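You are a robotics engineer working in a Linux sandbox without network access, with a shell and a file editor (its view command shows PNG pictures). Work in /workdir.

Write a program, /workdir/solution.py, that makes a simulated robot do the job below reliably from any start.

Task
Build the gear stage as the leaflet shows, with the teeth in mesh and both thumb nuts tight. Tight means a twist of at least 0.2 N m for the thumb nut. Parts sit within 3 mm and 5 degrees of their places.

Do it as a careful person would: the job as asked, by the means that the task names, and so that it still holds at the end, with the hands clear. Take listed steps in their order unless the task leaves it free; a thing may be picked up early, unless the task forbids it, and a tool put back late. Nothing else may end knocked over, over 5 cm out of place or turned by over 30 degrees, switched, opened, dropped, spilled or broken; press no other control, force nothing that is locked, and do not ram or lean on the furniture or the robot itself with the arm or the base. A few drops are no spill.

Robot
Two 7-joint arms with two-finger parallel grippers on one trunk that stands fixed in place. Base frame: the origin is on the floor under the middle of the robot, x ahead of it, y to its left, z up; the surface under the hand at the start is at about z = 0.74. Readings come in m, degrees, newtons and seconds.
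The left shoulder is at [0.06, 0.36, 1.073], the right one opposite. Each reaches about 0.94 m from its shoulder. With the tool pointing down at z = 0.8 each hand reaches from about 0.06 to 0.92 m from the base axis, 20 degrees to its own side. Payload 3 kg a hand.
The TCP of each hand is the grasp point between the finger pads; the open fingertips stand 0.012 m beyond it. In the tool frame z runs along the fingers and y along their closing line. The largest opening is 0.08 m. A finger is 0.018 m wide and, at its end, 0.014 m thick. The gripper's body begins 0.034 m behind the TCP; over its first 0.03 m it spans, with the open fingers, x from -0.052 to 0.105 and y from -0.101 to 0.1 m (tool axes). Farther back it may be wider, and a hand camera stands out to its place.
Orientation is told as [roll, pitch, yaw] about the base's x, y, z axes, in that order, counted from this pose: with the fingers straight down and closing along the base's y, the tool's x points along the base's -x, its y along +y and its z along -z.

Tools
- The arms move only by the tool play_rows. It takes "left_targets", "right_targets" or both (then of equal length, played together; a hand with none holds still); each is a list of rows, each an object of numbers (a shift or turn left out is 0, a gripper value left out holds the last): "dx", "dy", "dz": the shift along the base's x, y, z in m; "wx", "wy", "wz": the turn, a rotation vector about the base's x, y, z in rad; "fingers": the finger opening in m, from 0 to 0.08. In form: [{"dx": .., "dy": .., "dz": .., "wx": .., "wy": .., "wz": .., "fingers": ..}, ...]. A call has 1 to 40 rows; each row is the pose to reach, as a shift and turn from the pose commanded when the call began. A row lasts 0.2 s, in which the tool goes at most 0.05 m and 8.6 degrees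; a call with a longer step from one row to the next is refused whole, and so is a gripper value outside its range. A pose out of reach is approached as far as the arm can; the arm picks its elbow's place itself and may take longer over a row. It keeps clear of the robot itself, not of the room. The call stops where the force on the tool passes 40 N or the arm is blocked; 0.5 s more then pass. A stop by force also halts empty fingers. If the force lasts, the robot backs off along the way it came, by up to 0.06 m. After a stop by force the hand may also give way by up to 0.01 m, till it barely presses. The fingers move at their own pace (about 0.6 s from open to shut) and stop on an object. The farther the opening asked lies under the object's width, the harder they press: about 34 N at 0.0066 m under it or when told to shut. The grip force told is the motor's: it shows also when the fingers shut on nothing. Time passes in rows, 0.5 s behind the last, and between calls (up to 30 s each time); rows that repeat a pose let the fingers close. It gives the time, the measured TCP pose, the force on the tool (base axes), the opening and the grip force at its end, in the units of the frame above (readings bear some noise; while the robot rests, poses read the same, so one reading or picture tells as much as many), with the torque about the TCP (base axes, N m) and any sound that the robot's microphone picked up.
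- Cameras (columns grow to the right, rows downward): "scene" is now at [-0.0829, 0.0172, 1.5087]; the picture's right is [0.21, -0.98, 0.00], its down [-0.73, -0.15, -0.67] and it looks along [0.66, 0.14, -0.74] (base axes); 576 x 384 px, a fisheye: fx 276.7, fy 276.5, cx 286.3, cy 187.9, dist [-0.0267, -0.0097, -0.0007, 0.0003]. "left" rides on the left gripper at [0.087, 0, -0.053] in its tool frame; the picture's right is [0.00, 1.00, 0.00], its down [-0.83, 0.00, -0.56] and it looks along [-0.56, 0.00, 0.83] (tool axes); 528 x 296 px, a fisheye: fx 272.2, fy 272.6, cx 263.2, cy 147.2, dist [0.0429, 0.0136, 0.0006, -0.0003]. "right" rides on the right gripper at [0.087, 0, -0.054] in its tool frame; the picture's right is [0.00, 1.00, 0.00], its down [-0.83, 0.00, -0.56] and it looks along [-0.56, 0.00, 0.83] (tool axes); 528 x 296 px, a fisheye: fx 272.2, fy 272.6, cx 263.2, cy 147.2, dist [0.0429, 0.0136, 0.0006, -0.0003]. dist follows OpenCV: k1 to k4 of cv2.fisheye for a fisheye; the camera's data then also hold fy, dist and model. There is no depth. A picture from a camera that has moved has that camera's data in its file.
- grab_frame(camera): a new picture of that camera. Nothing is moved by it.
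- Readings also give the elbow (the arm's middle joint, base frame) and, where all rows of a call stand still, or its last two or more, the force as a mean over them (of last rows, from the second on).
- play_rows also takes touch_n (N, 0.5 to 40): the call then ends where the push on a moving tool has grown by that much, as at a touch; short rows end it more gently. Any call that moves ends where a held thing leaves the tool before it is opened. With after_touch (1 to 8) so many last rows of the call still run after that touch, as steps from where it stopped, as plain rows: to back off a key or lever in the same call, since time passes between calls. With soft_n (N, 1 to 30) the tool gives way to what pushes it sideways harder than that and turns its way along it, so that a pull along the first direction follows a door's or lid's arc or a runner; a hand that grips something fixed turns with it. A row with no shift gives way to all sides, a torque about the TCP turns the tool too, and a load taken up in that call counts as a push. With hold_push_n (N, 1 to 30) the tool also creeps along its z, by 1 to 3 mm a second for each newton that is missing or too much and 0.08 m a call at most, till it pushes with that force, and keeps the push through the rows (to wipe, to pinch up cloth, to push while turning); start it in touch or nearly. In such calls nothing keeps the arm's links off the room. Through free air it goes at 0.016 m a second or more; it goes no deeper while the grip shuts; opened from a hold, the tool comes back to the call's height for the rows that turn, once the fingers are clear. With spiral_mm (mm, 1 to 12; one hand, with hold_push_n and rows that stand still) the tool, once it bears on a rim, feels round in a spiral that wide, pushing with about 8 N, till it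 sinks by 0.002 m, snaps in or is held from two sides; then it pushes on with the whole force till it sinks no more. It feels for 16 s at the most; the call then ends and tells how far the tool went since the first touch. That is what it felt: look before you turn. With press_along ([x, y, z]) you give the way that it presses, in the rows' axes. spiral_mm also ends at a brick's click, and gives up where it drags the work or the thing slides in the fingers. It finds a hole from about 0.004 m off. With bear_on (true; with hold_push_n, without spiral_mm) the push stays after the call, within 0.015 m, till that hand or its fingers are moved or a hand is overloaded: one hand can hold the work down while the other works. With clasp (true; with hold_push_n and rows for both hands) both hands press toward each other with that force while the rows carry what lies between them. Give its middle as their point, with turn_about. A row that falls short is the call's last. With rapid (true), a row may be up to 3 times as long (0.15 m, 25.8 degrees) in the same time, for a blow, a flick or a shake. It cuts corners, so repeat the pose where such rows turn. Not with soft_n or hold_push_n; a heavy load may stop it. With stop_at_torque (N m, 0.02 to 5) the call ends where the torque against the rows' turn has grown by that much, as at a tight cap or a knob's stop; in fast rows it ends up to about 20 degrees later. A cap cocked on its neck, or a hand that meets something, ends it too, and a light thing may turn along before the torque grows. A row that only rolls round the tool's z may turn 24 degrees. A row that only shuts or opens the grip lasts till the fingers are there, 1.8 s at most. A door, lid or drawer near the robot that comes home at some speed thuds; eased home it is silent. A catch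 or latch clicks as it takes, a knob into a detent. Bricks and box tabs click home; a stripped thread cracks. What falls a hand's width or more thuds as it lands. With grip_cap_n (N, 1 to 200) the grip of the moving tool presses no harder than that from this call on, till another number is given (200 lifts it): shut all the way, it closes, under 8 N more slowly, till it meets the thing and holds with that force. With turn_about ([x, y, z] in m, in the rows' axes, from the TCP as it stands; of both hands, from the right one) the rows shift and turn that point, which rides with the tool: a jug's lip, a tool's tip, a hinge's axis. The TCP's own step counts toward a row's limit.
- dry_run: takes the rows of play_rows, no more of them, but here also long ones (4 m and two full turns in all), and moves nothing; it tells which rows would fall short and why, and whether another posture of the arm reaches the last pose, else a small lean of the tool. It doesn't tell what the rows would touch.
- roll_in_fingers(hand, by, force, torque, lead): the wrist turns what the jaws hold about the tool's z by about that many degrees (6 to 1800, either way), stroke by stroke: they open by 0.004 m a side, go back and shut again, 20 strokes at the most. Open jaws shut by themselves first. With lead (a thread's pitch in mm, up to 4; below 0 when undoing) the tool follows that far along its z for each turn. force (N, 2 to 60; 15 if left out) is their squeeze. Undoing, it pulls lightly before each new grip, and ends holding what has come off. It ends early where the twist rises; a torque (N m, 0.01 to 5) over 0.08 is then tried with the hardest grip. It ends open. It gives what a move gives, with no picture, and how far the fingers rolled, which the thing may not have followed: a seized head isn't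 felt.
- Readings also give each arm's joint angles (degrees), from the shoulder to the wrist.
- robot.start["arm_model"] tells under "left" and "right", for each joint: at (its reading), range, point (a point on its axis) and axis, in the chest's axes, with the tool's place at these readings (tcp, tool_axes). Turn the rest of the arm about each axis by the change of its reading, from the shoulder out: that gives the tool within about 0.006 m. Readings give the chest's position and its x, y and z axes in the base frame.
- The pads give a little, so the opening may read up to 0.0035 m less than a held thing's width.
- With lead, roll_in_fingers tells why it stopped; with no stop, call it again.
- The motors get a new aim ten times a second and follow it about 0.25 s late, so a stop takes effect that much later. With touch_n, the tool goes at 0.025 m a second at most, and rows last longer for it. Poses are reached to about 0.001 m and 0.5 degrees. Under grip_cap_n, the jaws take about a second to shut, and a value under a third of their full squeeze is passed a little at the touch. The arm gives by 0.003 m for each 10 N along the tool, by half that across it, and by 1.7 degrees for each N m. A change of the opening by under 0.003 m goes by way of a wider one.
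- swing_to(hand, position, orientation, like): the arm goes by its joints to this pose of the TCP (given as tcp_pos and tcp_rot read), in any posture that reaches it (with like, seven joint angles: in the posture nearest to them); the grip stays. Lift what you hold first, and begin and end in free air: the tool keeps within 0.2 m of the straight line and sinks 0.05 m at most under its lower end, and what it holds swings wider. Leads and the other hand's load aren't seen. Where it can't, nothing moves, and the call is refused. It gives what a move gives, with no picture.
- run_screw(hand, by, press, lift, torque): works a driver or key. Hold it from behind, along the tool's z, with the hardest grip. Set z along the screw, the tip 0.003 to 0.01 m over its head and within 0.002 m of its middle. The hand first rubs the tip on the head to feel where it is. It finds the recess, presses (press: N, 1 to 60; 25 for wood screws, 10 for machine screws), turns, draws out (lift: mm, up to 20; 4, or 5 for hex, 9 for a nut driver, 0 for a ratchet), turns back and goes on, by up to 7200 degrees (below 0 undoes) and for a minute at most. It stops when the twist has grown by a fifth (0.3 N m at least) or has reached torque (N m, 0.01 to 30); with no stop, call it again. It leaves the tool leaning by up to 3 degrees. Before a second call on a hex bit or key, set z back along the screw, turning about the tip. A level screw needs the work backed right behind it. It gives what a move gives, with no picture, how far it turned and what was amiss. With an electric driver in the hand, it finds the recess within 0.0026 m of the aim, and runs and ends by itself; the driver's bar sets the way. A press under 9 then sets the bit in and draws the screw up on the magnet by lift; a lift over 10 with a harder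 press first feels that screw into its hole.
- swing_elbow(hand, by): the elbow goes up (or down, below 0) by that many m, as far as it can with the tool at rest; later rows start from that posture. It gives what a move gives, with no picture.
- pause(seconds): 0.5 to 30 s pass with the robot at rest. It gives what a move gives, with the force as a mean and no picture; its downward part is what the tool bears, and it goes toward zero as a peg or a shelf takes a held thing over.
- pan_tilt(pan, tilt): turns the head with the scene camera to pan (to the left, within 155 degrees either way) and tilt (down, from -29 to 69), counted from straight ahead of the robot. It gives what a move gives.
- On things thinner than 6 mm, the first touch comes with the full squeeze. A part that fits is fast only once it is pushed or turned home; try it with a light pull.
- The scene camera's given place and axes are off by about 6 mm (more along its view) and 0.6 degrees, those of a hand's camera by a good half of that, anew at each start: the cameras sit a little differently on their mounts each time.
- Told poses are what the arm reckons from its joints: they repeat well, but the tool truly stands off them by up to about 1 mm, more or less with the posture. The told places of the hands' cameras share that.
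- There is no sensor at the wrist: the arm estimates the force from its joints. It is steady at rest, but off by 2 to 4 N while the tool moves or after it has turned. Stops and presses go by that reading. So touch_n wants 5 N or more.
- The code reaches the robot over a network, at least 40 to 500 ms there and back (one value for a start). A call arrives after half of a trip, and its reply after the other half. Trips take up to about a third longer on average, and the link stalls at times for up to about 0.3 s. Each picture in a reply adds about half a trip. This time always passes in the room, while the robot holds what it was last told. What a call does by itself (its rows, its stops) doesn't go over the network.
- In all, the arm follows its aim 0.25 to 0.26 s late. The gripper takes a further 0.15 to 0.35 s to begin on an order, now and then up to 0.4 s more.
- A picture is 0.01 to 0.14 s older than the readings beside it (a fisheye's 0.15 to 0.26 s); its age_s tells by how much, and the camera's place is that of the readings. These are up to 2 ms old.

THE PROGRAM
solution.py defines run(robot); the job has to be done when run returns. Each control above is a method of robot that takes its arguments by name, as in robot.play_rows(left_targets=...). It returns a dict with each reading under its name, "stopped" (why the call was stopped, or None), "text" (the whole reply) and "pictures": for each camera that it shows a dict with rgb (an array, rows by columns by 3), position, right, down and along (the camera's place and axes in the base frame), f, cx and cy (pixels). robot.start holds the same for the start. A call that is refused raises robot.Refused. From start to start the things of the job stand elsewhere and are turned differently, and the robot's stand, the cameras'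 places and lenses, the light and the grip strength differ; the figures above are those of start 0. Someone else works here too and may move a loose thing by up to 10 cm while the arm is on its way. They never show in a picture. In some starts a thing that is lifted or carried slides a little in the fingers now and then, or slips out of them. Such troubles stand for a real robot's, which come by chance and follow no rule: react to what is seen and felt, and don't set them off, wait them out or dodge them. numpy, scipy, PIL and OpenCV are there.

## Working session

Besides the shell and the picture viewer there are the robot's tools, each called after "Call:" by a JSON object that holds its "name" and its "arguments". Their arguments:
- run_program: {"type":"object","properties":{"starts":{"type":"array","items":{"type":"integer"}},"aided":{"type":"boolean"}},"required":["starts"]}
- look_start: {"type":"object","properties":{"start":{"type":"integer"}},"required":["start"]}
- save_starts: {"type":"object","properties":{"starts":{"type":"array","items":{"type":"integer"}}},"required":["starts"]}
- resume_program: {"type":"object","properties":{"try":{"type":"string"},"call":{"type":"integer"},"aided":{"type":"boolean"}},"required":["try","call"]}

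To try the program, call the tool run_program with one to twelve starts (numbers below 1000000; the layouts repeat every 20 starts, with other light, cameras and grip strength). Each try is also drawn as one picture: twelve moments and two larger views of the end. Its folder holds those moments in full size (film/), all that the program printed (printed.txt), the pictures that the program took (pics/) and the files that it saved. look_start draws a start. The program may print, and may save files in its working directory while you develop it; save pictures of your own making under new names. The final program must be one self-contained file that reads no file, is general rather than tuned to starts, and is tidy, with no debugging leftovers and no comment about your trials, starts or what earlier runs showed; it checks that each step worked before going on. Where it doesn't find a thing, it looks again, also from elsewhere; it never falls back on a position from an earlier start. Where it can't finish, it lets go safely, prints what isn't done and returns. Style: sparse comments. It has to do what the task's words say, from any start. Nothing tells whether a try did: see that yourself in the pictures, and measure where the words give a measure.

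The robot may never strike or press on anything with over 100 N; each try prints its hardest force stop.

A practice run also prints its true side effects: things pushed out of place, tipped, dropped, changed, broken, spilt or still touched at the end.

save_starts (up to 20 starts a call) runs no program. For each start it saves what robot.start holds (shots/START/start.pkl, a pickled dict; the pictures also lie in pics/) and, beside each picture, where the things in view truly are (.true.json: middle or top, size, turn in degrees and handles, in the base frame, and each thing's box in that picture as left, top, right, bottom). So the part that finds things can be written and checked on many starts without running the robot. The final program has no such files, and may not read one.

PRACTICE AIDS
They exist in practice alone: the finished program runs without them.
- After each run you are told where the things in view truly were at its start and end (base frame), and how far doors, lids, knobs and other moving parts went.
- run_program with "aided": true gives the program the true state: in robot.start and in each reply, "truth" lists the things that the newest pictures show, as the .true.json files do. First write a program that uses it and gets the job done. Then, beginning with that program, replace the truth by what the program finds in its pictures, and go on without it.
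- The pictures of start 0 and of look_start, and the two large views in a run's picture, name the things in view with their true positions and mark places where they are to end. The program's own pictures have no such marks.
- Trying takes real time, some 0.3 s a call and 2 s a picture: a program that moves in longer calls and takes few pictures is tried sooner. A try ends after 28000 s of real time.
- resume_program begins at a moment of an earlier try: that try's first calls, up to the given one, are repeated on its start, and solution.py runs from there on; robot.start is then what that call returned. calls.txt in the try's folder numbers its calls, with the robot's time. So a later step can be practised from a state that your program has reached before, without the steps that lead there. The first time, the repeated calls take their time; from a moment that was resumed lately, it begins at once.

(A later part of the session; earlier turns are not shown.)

```bash
cd /workdir && wc -l src/*.py && cat build.sh && cat src/h_job.py
```

```text
  126 src/a_geom.py
  101 src/b_room.py
  196 src/c_view.py
   89 src/d_kit.py
  210 src/e_parts.py
  101 src/f_hand.py
  225 src/g_plan.py
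  438 src/h_job.py
 1486 total
#!/bin/bash
cd /workdir; cat src/*.py > solution.py; [ "$1" = final ] || cat devhook.py $@ >> solution.py; python3 -c "import ast;ast.parse(open('solution.py').read())"; python3 -m pyflakes solution.py 2>/dev/null | head; wc -l solution.py


def seat_of(kind, xy, foot):
    return Frame((*xy, foot + HALVES[kind]))


# The leaflet's steps: a kind of part, the places along the plate that take one, and the height of its foot there.
STEPS = [(kind, [seat_of(kind, (0, y), foot) for y in places]) for kind, places, foot in (
    ("pin", AXLES.values(), PIN_FOOT),
    ("pinion", [AXLES["motor"]], BUSH_TOP), ("short spacer", [AXLES["output"]], BUSH_TOP),
    ("double gear", [AXLES["middle"]], BUSH_TOP), ("output gear", [AXLES["output"]], BUSH_TOP + 0.011),
    ("long spacer", [AXLES["motor"]], BUSH_TOP + 0.010), ("short spacer", [AXLES["middle"]], BUSH_TOP + 0.021),
    ("bar", [0.0], SHOULDER), ("nut", STUDS, SHOULDER + 0.008))]
HOLDER_SEATS = [seat_of("pin", xy, BOARD_TOP) for xy in HOLDERS]
THREAD, THREAD_PITCH, NUT_TORQUE = 0.007, 1.25, 0.35
SEEN = 0.22


def family(kind):
    return ("long spacer", "short spacer") if "spacer" in kind else (kind,)


class Crew:
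    """Both arms: one works while the other waits at its side."""

    def __init__(self, robot):
        self.robot, self.hands = robot, [Hand(robot, side) for side in ("left", "right")]
        self.hand, self.out, self.kits, self.bench, self.hold = None, list(self.hands), {}, None, None

    def use(self, hand):
        self.park(but=hand)
        self.hand, self.out, self.bench.kit = hand, [hand], self.kits[hand]

    def park(self, but=None):
        for self.hand in [hand for hand in self.out if hand is not but]:
            self.travel((0.42, 0.62 * self.hand.sign, 1.04), (0, 0, 0))
            self.out.remove(self.hand)

    def nearest(self, point):
        return min(self.hands, key=lambda hand: (hand.strain(Frame(point, TOOL_DOWN)) + 0.1 * (hand is not self.hand),
                                                 np.linalg.norm(point - hand.shoulder)))

    def holding(self):
        return self.hold is not None and -0.0045 < self.hand.read("opening") - self.hold.width < 0.002

    def check(self, done, what):
        if self.hold and not self.holding():
            raise Trouble(f"the {self.hold.kind} is not in the fingers")
        if not done:
            raise Trouble(f"{what}: {self.hand.reply['stopped'] or 'out of reach'}")

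    def travel(self, pos, angles, fingers=None):
        hand, goal = self.hand, (np.array(pos, float), np.array(angles, float))
        cargo = [self.hold.frame.out(RIMS[self.hold.kind])] if self.hold else []
        done = hand.go(*goal, via=route(hand, self.bench, goal, cargo), fingers=fingers)
        if not done and (self.holding() or not self.hold):
            hand.failed.append(goal)
        self.check(done, "the way was not free")

    def lift(self):
        """Straight up, till the hand and what it holds are above the studs."""
        points = np.vstack([OPEN_HAND] + ([self.hold.frame.out(RIMS[self.hold.kind])] if self.hold else []))
        height = TABLE_Z + STUD_TOP + 0.02 - self.hand.tool.out(points)[:, 2].min()
        self.check(height < 0.002 or self.hand.rise(height), "the lift was stopped")

    def let_go(self):
        self.hand.grip(self.hand.read("opening") + 0.011)
        self.hold = None

    def look_at(self, point, looks, taken=(), **options):
        for _ in range(3):
            pose = viewpoint(self.hand, self.bench, point, looks, taken, **options)
            try:
                self.travel(*pose, fingers=0.08)
                return self.hand.look()
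            except Trouble as trouble:
                print(trouble)
                self.lift()
        raise Trouble(f"no look at {np.round(point, 2)}")

    def shift_kit(self, kit):
        change = kit.times(self.bench.kit.inverse())
        self.kits = {hand: change.times(old) for hand, old in self.kits.items()}
        self.bench.kit = kit


class Finder(Crew):
    """Finds the kit, the leaflet and the parts."""

    def __init__(self, robot):
        super().__init__(robot)
        self.hints = []

    def find_kit(self):
        views = []
        for x, pitch in ((0.42, 5), (0.52, -5), (0.36, 15)):
            for hand in self.hands:
                hand.go((x, 0.25 * hand.sign, 1.1), (0, pitch, 0), fingers=0.08, via=[(np.append(hand.pos[:2], 1.08), None)])
            views += [hand.look() for hand in self.hands]
            kit_score, kit = locate(KIT_OUTLINE, kit_probes(), views, (0.52, 0), (0.2, 0.3))
            leaflet_score, leaflet = locate(LEAFLET_OUTLINE, leaflet_probes(), views, kit.out((0.31, 0, 0)), (0.12, 0.3))
            if kit_score > 0.65 and leaflet_score > 0.4:
                self.bench, self.kits = Bench(kit, leaflet), dict.fromkeys(self.hands, kit)
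                return
        raise Trouble("the kit and its leaflet were not found")

    def overview(self, heading):
        """Views of this hand's half of the table."""
        sign = self.hand.sign
        points = self.bench.kit.out([(x, y * sign, BOARD_TOP) for x, y in ((-0.04, 0.3), (0.2, 0.3), (0.2, 0.09), (-0.04, 0.09))])
        return [self.look_at(point, FAR_LOOKS, heading=heading * sign) for point in points]

    def calibrate(self, views):
        plate = self.bench.kit.out((0, 0, PLATE_TOP))
        around = [self.look_at(plate, ((30, 0, 0.2),), heading=self.hand.sign * yaw) for yaw in (30, -45, -120, -195)]
        score, self.kits[self.hand] = calibrate(views + around, self.bench.kit)
        if score < 0.3:
            raise Trouble("the gear plate is not clearly seen")
        for view in views:
            view.fields.clear()

    def take_stock(self):
        self.find_kit()
        views = []
        for hand in self.hands[::-1]:
            self.use(hand)
            views += self.overview(0)
            self.calibrate(views[-4:])
        bench = self.bench
        bench.kit = self.kits[self.hand]
        bench.leaflet = fit_level(LEAFLET_OUTLINE, views[1:3] + views[5:7], bench.leaflet, 0.004)[1]
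        self.note([Part("pin", bench.kit.times(seat), 1.0) for seat in HOLDER_SEATS], 3)
        self.note([Part("bar", bench.kit.times(seat_of("bar", (BAR_X, 0), BAR_REST)), 1.0)], 1)
        spots = self.table_spots()
        spots = spots[fixture_solids(bench.kit)[0].distance(raised(spots, TABLE_Z + 0.01)) > 0.005]
        for kind, count in (("output gear", 1), ("double gear", 1), ("pinion", 1), ("short spacer", 3), ("nut", 2)):
            self.note(self.scan(kind, views, spots, count + 2), count)

    def table_spots(self):
        spots = raised(grid(self.bench.kit.out((0.07, 0, 0)), (0.28, 0.52)), TABLE_Z + 0.015)
        local = self.bench.leaflet.into(spots)
        reached = np.isfinite([hand.strain(Frame(spots + (shift, 0, 0), TOOL_DOWN)) for hand in self.hands for shift in (0, -0.08)])
        return spots[((local[:, 0] < 0) | (np.abs(local[:, 1]) > LEAFLET_HALF)) & reached.any(0), :2]

    def note(self, parts, count):
        """Keeps all as hints, and the likely ones as things in the way."""
        self.hints = parts + self.hints
        self.bench.loose += [part for rank, part in enumerate(parts) if rank < count or part.score > SEEN]

    def forget(self, part):
        self.hints = [other for other in self.hints if other is not part]
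        self.bench.loose = [other for other in self.bench.loose if other is not part]

    def sockets(self, kind):
        """The frames, in the kit's, where a part of that kind could stand in a hole or on a pin or stud."""
        def stack(y):
            return [(name, seat) for name, seat in self.bench.built if abs(seat.pos[1] - y) < 0.001]

        if kind == "pin":
            return HOLDER_SEATS + [seat for seat in STEPS[0][1] if not stack(seat.pos[1])]
        if kind == "bar":
            return STEPS[-2][1]
        if kind == "nut":
            return [seat for seat in STEPS[-1][1] if not stack(seat.pos[1])]
        feet = {y: max([BUSH_TOP] + [seat.pos[2] + HALVES[name] for name, seat in stack(y) if name != "pin"]) for y in AXLES.values()}
        return [seat_of(kind, (0, y), foot) for y, foot in {**feet, **dict.fromkeys(STUDS, SHOULDER)}.items()]

    def scan(self, kind, views, spots, most, close=False):
        """New parts of the kind's family near the spots, the likeliest first."""
        bench = self.bench
        relief, found = bench.relief(), []
        others = [] if close else fixture_solids(bench.kit)[1:] + prints(bench.kit) + leaflet_solids(bench.leaflet)[:1] + bench.parts()
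        masked = [view.without(others) for view in views]
        for name in family(kind):
            found += [Part(name, rested(name, frame, relief), score) for score, frame in search(name, masked, relief, spots, most)]
            for frame in map(bench.kit.times, self.sockets(name)):
                near = showing(views, frame.pos[None])
                taken = any(np.linalg.norm(part.frame.pos - frame.pos) < 0.01 for part in bench.loose)
                if near and not taken and np.linalg.norm(spots - frame.pos[:2], axis=1).min() < 0.005:
                    score, frame = fit_standing(name, near, frame)
                    found += [Part(name, frame, score + 0.05)] if score > SEEN - 0.05 else []
        parts = []
        for part in sorted(found, key=lambda part: -part.score):
            if all(np.linalg.norm(part.frame.pos - other.frame.pos) > 0.015 for other in parts):
                parts.append(part)
        return parts[:most]

    def look_around(self, kind, point):
        point = np.append(point[:2], TABLE_Z + 0.015)
        self.use(self.nearest(point))
        views = [self.look_at(point, FAR_LOOKS)]
        views.append(self.look_at(point, FAR_LOOKS, views))
        spots = self.table_spots()
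        self.note(self.scan(kind, views, spots[np.linalg.norm(spots - point[:2], axis=1) < 0.14], 2), 0)

    def survey(self, kind, heading):
        views = []
        for hand in sorted(self.hands, key=lambda hand: hand is not self.hand):
            self.use(hand)
            views += self.overview(heading)
        self.note(self.scan(kind, views, self.table_spots(), 3), 0)

    def inspect(self, hint, hand):
        """The part that close looks from two sides show at the hint, or None."""
        self.use(hand)
        views, point = [], hint.frame.pos
        for _ in range(4):
            views.append(self.look_at(point, NEAR_LOOKS, views, but=hint))
            if len(views) > 1:
                self.forget(hint)
                parts = self.scan(hint.kind, views[-2:], grid(point, 0.018, 0.003), 1, close=True)
                if not parts or parts[0].score < 0.1:
                    return None
                if parts[0].score > SEEN + 0.05 and self.shows(parts[0], views[-1]):
                    self.note(parts, 1)
                    return parts[0]
        return None

    @staticmethod
    def shows(part, view):
        return fit_standing(part.kind, [view], part.frame)[0] > 0.1

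    def find(self, kind):
        """A part of that kind, seen from close by the hand now in use, and a grasp for it."""
        checked = []
        for heading in (None, 0, -60, 50):
            if heading is not None:
                self.survey(kind, heading)
            while hints := [part for part in self.hints if part.kind in family(kind) and part not in checked]:
                hint = min(hints, key=lambda part: part.kind != kind)
                expected = hint in self.bench.loose
                part = self.inspect(hint, self.nearest(hint.frame.pos))
                if part is None and expected:
                    self.look_around(kind, hint.frame.pos)
                elif part and part.kind == kind:
                    return part
                checked.append(part)
        raise Missing(f"no {kind} was found")


class Missing(Exception):
    """The job cannot go on."""


class Builder(Finder):
    """Picks the parts up and puts them in their places."""

    def pick(self, part, grasp):
        hand, (pos, angles) = self.hand, grasp.pose
        self.travel(pos + 0.07 * UP, angles, fingers=grasp.opening)
        self.check(hand.go(pos + 0.03 * UP, step=0.02), "the way down was not free")
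        if hand.feel(pos[2]):
            hand.rise(0.0007)
            if hand.pos[2] > pos[2] + 0.003:
                hand.failed.append(grasp.pose)
                raise Trouble(f"the fingers met something above the {part.kind}")
        hand.grip(0.0)
        self.forget(part)
        self.hold = grasp.hold
        self.check(True, "")
        step = way_out(self.bench, self.hold, hand.tool)
        self.check(not step.any() or hand.go(hand.pos + step), "the part is caught")
        self.lift()

    def reckon(self, view):
        """Updates the hold by a view of the fingers."""
        score, frame = fit_held(self.hold.kind, view, self.hold.frame)
        if score > 0.1:
            self.hold = self.hold._replace(frame=frame)

    def follow_kit(self, view):
        held = solids_of(self.hold.kind, view.tool.times(self.hold.frame))
        views, kit = [view.without(self.bench.parts() + held)], self.bench.kit
        score, fit = fit_level(KIT_OUTLINE, views, kit, 0.003)
        if score > 0.3 and score > borne_out(KIT_OUTLINE, views, kit[None], 0)[0] + 0.2:
            self.shift_kit(fit)

    def insert(self, seat, mouth):
        """Lowers the held part till it stands at the seat; at the height of the mouth its hole or its foot must find its way."""
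        hand, kind, first = self.hand, self.hold.kind, self.hold
        pose = plan_seating(hand, self.bench, first, self.bench.kit.times(seat))
        if pose is None:
            raise Trouble(f"the {kind} cannot be put in as it is held")
        depth = mouth - (seat.pos[2] - HALVES[kind])
        self.travel(pose[0] + (depth + 0.022) * UP, pose[1])
        view = hand.look()
        self.reckon(view)
        self.follow_kit(view)
        goal = self.bench.kit.times(seat)
        axes = goal.times(Frame((0, 0, 0), self.bench.kit.axes.T @ tool_axes(pose[1]) @ first.frame.axes)).axes @ self.hold.frame.axes.T
        angles = hand.stances(Frame([pose[0]], [axes]))[0][0]
        pos, lowest = goal.pos - axes @ self.hold.frame.pos, (goal.pos - axes @ first.frame.pos)[2]
        self.check(hand.go(pos + (depth + 0.008) * UP, angles, step=0.01), "the way down was not free")
        searches = 0
        for _ in range(12):
            hand.feel(min(lowest, pos[2]) - 0.003)
            self.check(True, "")
            if hand.tool.out(self.hold.frame.pos)[2] > goal.pos[2] + 0.002:
                self.reckon(hand.look())
            short = hand.tool.out(self.hold.frame.pos)[2] - goal.pos[2]
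            if short < 0.002:
                return
            if "gear" in kind and short < 0.013:
                hand.rise(0.0025)
                hand.go(angles=hand.angles + (0, 0, 2.2))
            elif searches < 2:
                searches += 1
                hand.play([(hand.pos, hand.angles)] * 3, hold_push_n=10, spiral_mm=2 + 2 * searches, press_along=[0, 0, -1])
            else:
                break
        raise Trouble(f"the {kind} stops {short * 1000:.0f} mm above its place")

    def lay_down(self):
        """Sets the held part down where it can be gripped anew from above."""
        hand, hold, bench = self.hand, self.hold, self.bench
        if hold.kind == "pin":
            seats = [seat for seat in HOLDER_SEATS if clearance(bench.kit.out([seat.pos]), bench.parts()) > 0.01]
            seats = [seat for seat in seats if plan_seating(hand, bench, hold, bench.kit.times(seat))]
            if seats:
                self.insert(seats[0], HOLDER_TOP)
                return self.leave(bench.kit.out(seats[0].pos))
        pose = plan_laying(hand, bench, hold, laying(hold, True)[1] < laying(hold, False)[1] - 20)
        if pose is None:
            raise Missing(f"there is no room to set the {hold.kind} down")
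        self.travel(pose[0] + 0.06 * UP, pose[1])
        self.check(hand.go(pose[0] + 0.016 * UP, step=0.02), "the way down was not free")
        hand.feel(pose[0][2] - 0.003, force=6)
        self.leave(hand.tool.out(hold.frame.pos))

    def leave(self, pos):
        kind = self.hold.kind
        self.let_go()
        self.note([Part(kind, Frame(pos), 1.0)], 1)
        self.lift()

    def screw(self, seat):
        """Turns the nut that stands on the stud until it is tight."""
        hand = self.hand
        lowest = TABLE_Z + seat.pos[2] + GRIPS["nut"][0] - 0.003
        for _ in range(5):
            hand.reply = self.robot.roll_in_fingers(hand=hand.side, by=900, force=15, torque=NUT_TORQUE, lead=THREAD_PITCH)
            hand.resync()
            if "rose to the torque" in hand.reply["text"]:
                return
            if hand.pos[2] < lowest:
                break
        raise Trouble("the nut does not get tight")

    def seated(self, kind, seat):
        """Whether a look, or one more from another side, shows the part at its seat."""
        goal, views = self.bench.kit.times(seat), [self.hand.look()]
        for _ in range(3):
            score, frame = fit_standing(kind, views, goal)
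            if score > 0.12 and np.linalg.norm(frame.pos - goal.pos) < 0.0025:
                return True
            views.append(self.look_at(goal.pos, NEAR_LOOKS, views))
        return False

    def attempt(self, kind, seats):
        """Fetches a part and brings it nearer to its place; returns the seat if it is now there."""
        part, kit = self.find(kind), self.bench.kit
        seat = min(seats, key=lambda seat: np.linalg.norm(kit.out(seat.pos) - part.frame.pos))
        off = kit.into(part.frame.pos) - seat.pos
        if np.linalg.norm(off) < 0.0025 and kind != "nut":
            self.forget(part)
            return seat
        grasp = self.grasp_for(part)
        if grasp is None:
            return None
        self.pick(part, grasp)
        upright = lean_of(part.frame.axis) < 1
        if not (grasp.hold.plain and (upright or "spacer" not in kind and kind != "nut")):
            return self.lay_down()
        mouth = BUSH_TOP if kind == "pin" else STUD_TOP if kind in ("bar", "nut") else PIN_TOP
        self.insert(seat.nudged([0, 0, THREAD * (kind == "nut"), 0, 0, 0]), mouth)
        self.let_go()
        if kind == "nut":
            self.hand.go(np.append(self.hand.pos[:2], TABLE_Z + seat.pos[2] + THREAD + GRIPS["nut"][0]))
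            self.screw(seat)
        self.lift()
        if not self.seated(kind, seat):
            self.look_around(kind, kit.out(seat.pos))
            raise Trouble(f"the {kind} is not seen in its place")
        return seat

    def grasp_for(self, part):
        grasp = choose_grasp(self.hand, self.bench, part)
        if grasp is None:
            raise Trouble(f"the {part.kind} cannot be gripped where it lies")
        return grasp

    def recover(self):
        """Leaves the hand empty and clear, and looks for what it has lost."""
        if self.holding():
            self.lift()
            return self.lay_down()
        lost, place = self.hold, self.hand.pos
        if lost:
            self.let_go()
        self.lift()
        if lost:
            self.look_around(lost.kind, place)

    def build(self):
        self.take_stock()
        for kind, seats in STEPS:
            seats, upset = list(seats), False
            for _ in range(8 + 2 * len(seats)):
                try:
                    seat = self.recover() if upset else self.attempt(kind, seats)
                    upset = False
                except Trouble as trouble:
                    print(f"{kind}: {trouble}")
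                    seat, upset = None, True
                if seat:
                    self.bench.built.append((kind, seat))
                    seats.remove(seat)
                if not seats:
                    break
            else:
                raise Missing(f"the {kind} would not go in its place")

    def finish(self):
        if self.hold:
            self.let_go()
        if self.bench:
            self.lift()
            self.park()


def run(robot):
    builder = Builder(robot)
    try:
        builder.build()
        print("The gear stage is built.")
    except (Missing, Trouble, robot.Refused) as problem:
        print(f"Not done: {problem}.")
    builder.finish()
```

```bash
cd /workdir && cat src/a_geom.py src/f_hand.py
```

```text
"""Builds the gear stage of the leaflet: pins, gears, spacers, bridge bar and thumb nuts."""
import collections
import copy
import functools
import itertools

import cv2
import numpy as np
from scipy import ndimage
from scipy.spatial.transform import Rotation

MM = 1e-3
UP = np.array([0.0, 0.0, 1.0])
TOOL_DOWN = np.diag([-1.0, 1.0, -1.0])
CAMERA_PLACE = (0.0866, 0.0, -0.0535)

# The kit, in the frame of the gear plate: origin on the table under its middle, y toward the motor label.
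TABLE_Z = 0.74
BOARD_TOP, PLATE_TOP, BUSH_TOP, SHOULDER, STUD_TOP = 0.009, 0.021, 0.037, 0.070, 0.092
PIN_FOOT, PIN_TOP, HOLDER_TOP, BAR_REST = 0.023, 0.081, 0.029, 0.021
BOARD_X, BOARD_HALF, PLATE_HALF = 0.05, (0.14, 0.32), (0.042, 0.108)
AXLES = {"motor": 0.042, "middle": 0.0, "output": -0.042}
STUDS = (0.088, -0.088)
HOLDERS = [(0.135, 0.17), (0.135, 0.22), (0.135, 0.27)]
BAR_X, BAR_HALF = 0.13, (0.014, 0.106, 0.004)
LEAFLET_HALF, LEAFLET_LENGTH, LEAFLET_LEAN = 0.21, 0.302, np.radians(29)

# Round parts as tiers of (radius, bottom, top, teeth) about their middle, and the radius of the bore.
SHAPES = {
    "pin": ([(0.005, -0.029, 0.029, 0)], 0.0),
    "pinion": ([(0.016, -0.005, 0.005, 14)], 0.0052),
    "double gear": ([(0.030, -0.0105, -0.0005, 28), (0.016, -0.0005, 0.0105, 14)], 0.0052),
    "output gear": ([(0.030, -0.0105, -0.0005, 28), (0.0115, -0.0005, 0.0105, 0)], 0.0052),
    "short spacer": ([(0.009, -0.0055, 0.0055, 0)], 0.0054),
    "long spacer": ([(0.009, -0.011, 0.011, 0)], 0.0054),
    "nut": ([(0.0087, -0.008, -0.003, 0), (0.0128, -0.003, 0.008, 0)], 0.0041),
}

# For a hold from above: the height of the TCP over the part's middle, and the width between the pads.
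GRIPS = {"pin": (0.016, 0.010), "pinion": (0.0085, 0.032), "double gear": (0.013, 0.032), "output gear": (0.013, 0.023),
         "short spacer": (0.008, 0.018), "long spacer": (0.0065, 0.018), "nut": (0.0075, 0.0256), "bar": (0.006, 0.028)}

# Colours as ranges of log(red / green), log(blue / green) and green.
STEEL, BLACK = ((-0.12, 0.13), (-0.22, 0.12), (45, 255)), ((-0.15, 0.15), (-0.2, 0.2), (0, 78))
COLOURS = {
    "pin": STEEL, "nut": STEEL, "short spacer": BLACK, "long spacer": BLACK,
    "pinion": ((0.0, 0.6), (-1.8, -0.5), (10, 255)),
    "double gear": ((-0.1, 0.15), (-0.3, 0.05), (55, 255)),
    "output gear": ((-1.4, -0.36), (0.33, 1.4), (0, 255)),
    "bar": ((0.55, 1.6), (-1.8, -0.25), (0, 255)),
    "board": ((-0.36, -0.08), (0.0, 0.26), (40, 180)),
}


def unit(v):
    v = np.asarray(v, float)
    return v / (np.linalg.norm(v, axis=-1, keepdims=True) + 1e-12)


def turn(rotvec):
    return Rotation.from_rotvec(rotvec).as_matrix()


def yawed(degrees):
    return turn(np.multiply.outer(np.radians(degrees), UP))


def tool_axes(angles):
    """Tool axes for (roll, pitch, yaw) in degrees."""
    return Rotation.from_euler("xyz", angles, degrees=True).as_matrix() @ TOOL_DOWN


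def lean_of(axis):
    return np.degrees(np.arccos(np.clip(axis[..., 2], -1, 1)))


def axes_along(z):
    """Right-handed axes whose third is z and whose second is level."""
    y = unit(np.cross(UP, z)) if abs(z[2]) < 0.99999 else np.array([0.0, 1.0, 0.0])
    return np.column_stack([np.cross(y, z), y, z])


def grid(middle, half, step=0.004):
    x, y = np.meshgrid(*(np.arange(-h, h + step / 2, step) for h in np.broadcast_to(half, 2)))
    return np.column_stack([x.ravel(), y.ravel()]) + middle[:2]


def raised(xy, z):
    return np.column_stack([xy, np.full(len(xy), z)])


class Frame:
    """A place with axes, or a stack of them."""

    def __init__(self, pos, axes=np.eye(3)):
        self.pos, self.axes = np.array(pos, float), np.array(axes, float)

    def __getitem__(self, index):
        return Frame(self.pos[index], self.axes[index])

    def out(self, points):
        moved = np.asarray(points, float) @ self.axes.swapaxes(-1, -2)
        return moved + (self.pos if self.pos.ndim == 1 else self.pos[:, None])

    def into(self, points):
        return (np.asarray(points, float) - self.pos) @ self.axes

    def times(self, other):
        return Frame(self.pos + (self.axes @ other.pos[..., None])[..., 0], self.axes @ other.axes)

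    def inverse(self):
        back = self.axes.swapaxes(-1, -2)
        return Frame(-(back @ self.pos[..., None])[..., 0], back)

    def nudged(self, change):
        """Shifted and turned by (x, y, z, rotation vector), both along the outer axes."""
        change = np.asarray(change, float)
        return Frame(self.pos + change[..., :3], turn(change[..., 3:6]) @ self.axes)

    @property
    def axis(self):
        return self.axes[..., 2]

    @property
    def yaw(self):
        return float(np.degrees(np.arctan2(self.axes[1, 0], self.axes[0, 0])))


class Trouble(Exception):
    """A step did not go as it should."""


class Hand:
    """One arm, with the pose last commanded: a position and (roll, pitch, yaw), the yaw not wrapped."""

    def __init__(self, robot, side):
        self.robot, self.side, self.reply, self.eye = robot, side, robot.start, None
        self.sign = 1 if side == "left" else -1
        model = robot.start["arm_model"][side]
        self.shoulder = np.array(model["point"][0]) + robot.start["chest position"]
        self.wrist_range = model["range"][6]
        self.failed = []
        self.resync()

    def read(self, name):
        return self.reply[f"{self.side}_{name}"]

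    @property
    def tool(self):
        return Frame(self.read("tcp_pos"), tool_axes(self.read("tcp_rot")))

    def azimuth(self, pos):
        return np.degrees(np.arctan2(pos[..., 1] - self.shoulder[1], pos[..., 0] - self.shoulder[0]))

    def resync(self):
        self.pos, self.angles = np.array(self.read("tcp_pos")), np.array(self.read("tcp_rot"))
        by_wrist = self.azimuth(self.pos) + self.sign * self.read("joint angles")[6]
        self.angles[2] += 360 * round((by_wrist - self.angles[2]) / 360)

    def strain(self, tools):
        """A cost that grows as the arm comes near its shortest and its longest reach, and is infinite beyond."""
        wrist = tools.pos - 0.21 * tools.axis - self.shoulder
        stretch = np.hypot(np.hypot(wrist[..., 0], wrist[..., 1]) - 0.088, wrist[..., 2])
        cost = np.interp(stretch, (0.21, 0.27, 0.45, 0.66, 0.71), (1.0, 0.05, 0.0, 0.15, 1.0))
        return np.where((stretch > 0.21) & (stretch < 0.71), cost, np.inf)

    def stances(self, tools):
        """The angles for each tool frame, and what it costs to take it."""
        angles = Rotation.from_matrix(tools.axes @ TOOL_DOWN).as_euler("xyz", degrees=True)
        middle = self.azimuth(tools.pos) + self.sign * np.mean(self.wrist_range)
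        twist = (angles[:, 2] - middle + 180) % 360 - 180
        angles[:, 2] = middle + twist
        spare = np.ptp(self.wrist_range) / 2 - np.abs(twist) - 0.3 * lean_of(-tools.axis)
        cost = self.strain(tools) + np.abs(angles[:, 2] - self.angles[2]) / 1000 + np.clip(40 - spare, 0, None) / 200
        for pos, bad in self.failed:
            cost += 0.7 * np.exp(-np.linalg.norm(tools.pos - pos, axis=1) / 0.05 - np.linalg.norm(angles - bad, axis=1) / 40)
        return angles, np.where(spare > 15, cost, np.inf)

    def play(self, poses, fingers=None, **options):
        """Plays poses as rows; tells whether they all ran."""
        for first in range(0, len(poses), 22):
            batch, start, rows = poses[first:first + 22], tool_axes(self.angles), []
            for pos, angles in batch:
                spin = Rotation.from_matrix(tool_axes(angles) @ start.T).as_rotvec()
                rows.append(dict(zip(("dx", "dy", "dz", "wx", "wy", "wz"), map(float, (*(pos - self.pos), *spin)))))
                if fingers is not None:
                    rows[-1]["fingers"] = float(np.clip(fingers, 0, 0.08))
            self.reply = self.robot.play_rows(**{f"{self.side}_targets": rows}, **options)
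            stopped = self.reply["stopped"] or ("out of reach" in self.reply["text"] and "out of reach")
            if stopped and "row's line" in stopped and "touch_n" in options:
                way = unit(batch[-1][0] - self.pos)
                self.pos = self.pos + way * ((self.tool.pos - self.pos) @ way)
            elif stopped or "hold_push_n" in options:
                self.resync()
            else:
                self.pos, self.angles = batch[-1]
            if stopped:
                return False
        return True

    def go(self, pos=None, angles=None, fingers=None, step=0.04, via=(), **options):
        poses, here = [], (self.pos, self.angles)
        for there in (*via, (pos, angles)):
            there = [np.array(old if new is None else new, float) for old, new in zip(here, there)]
            poses += between(here, there, step)
            here = there
        return self.play(poses, fingers, **options)

    def rise(self, height):
        return self.go(self.pos + height * UP, step=0.02)

    def feel(self, z, force=8):
        """Goes slowly down to that height; tells whether it touched something on the way."""
        return not self.go(np.append(self.pos[:2], z), step=0.003, touch_n=force)

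    def grip(self, opening):
        self.play([(self.pos, self.angles)], opening)

    def look(self):
        picture = self.robot.grab_frame(camera=self.side)["pictures"][self.side]
        self.eye = self.eye or Eye(picture)
        return View(picture, self.eye, self.read("tcp_pos"), self.read("opening"))


def between(a, b, step, degrees=8.0):
    count = int(max(1, np.ceil(np.linalg.norm(b[0] - a[0]) / step), np.ceil(np.abs(b[1] - a[1]).sum() / degrees)))
    return [(a[0] + (b[0] - a[0]) * f, a[1] + (b[1] - a[1]) * f) for f in np.arange(1, count + 1) / count]
```

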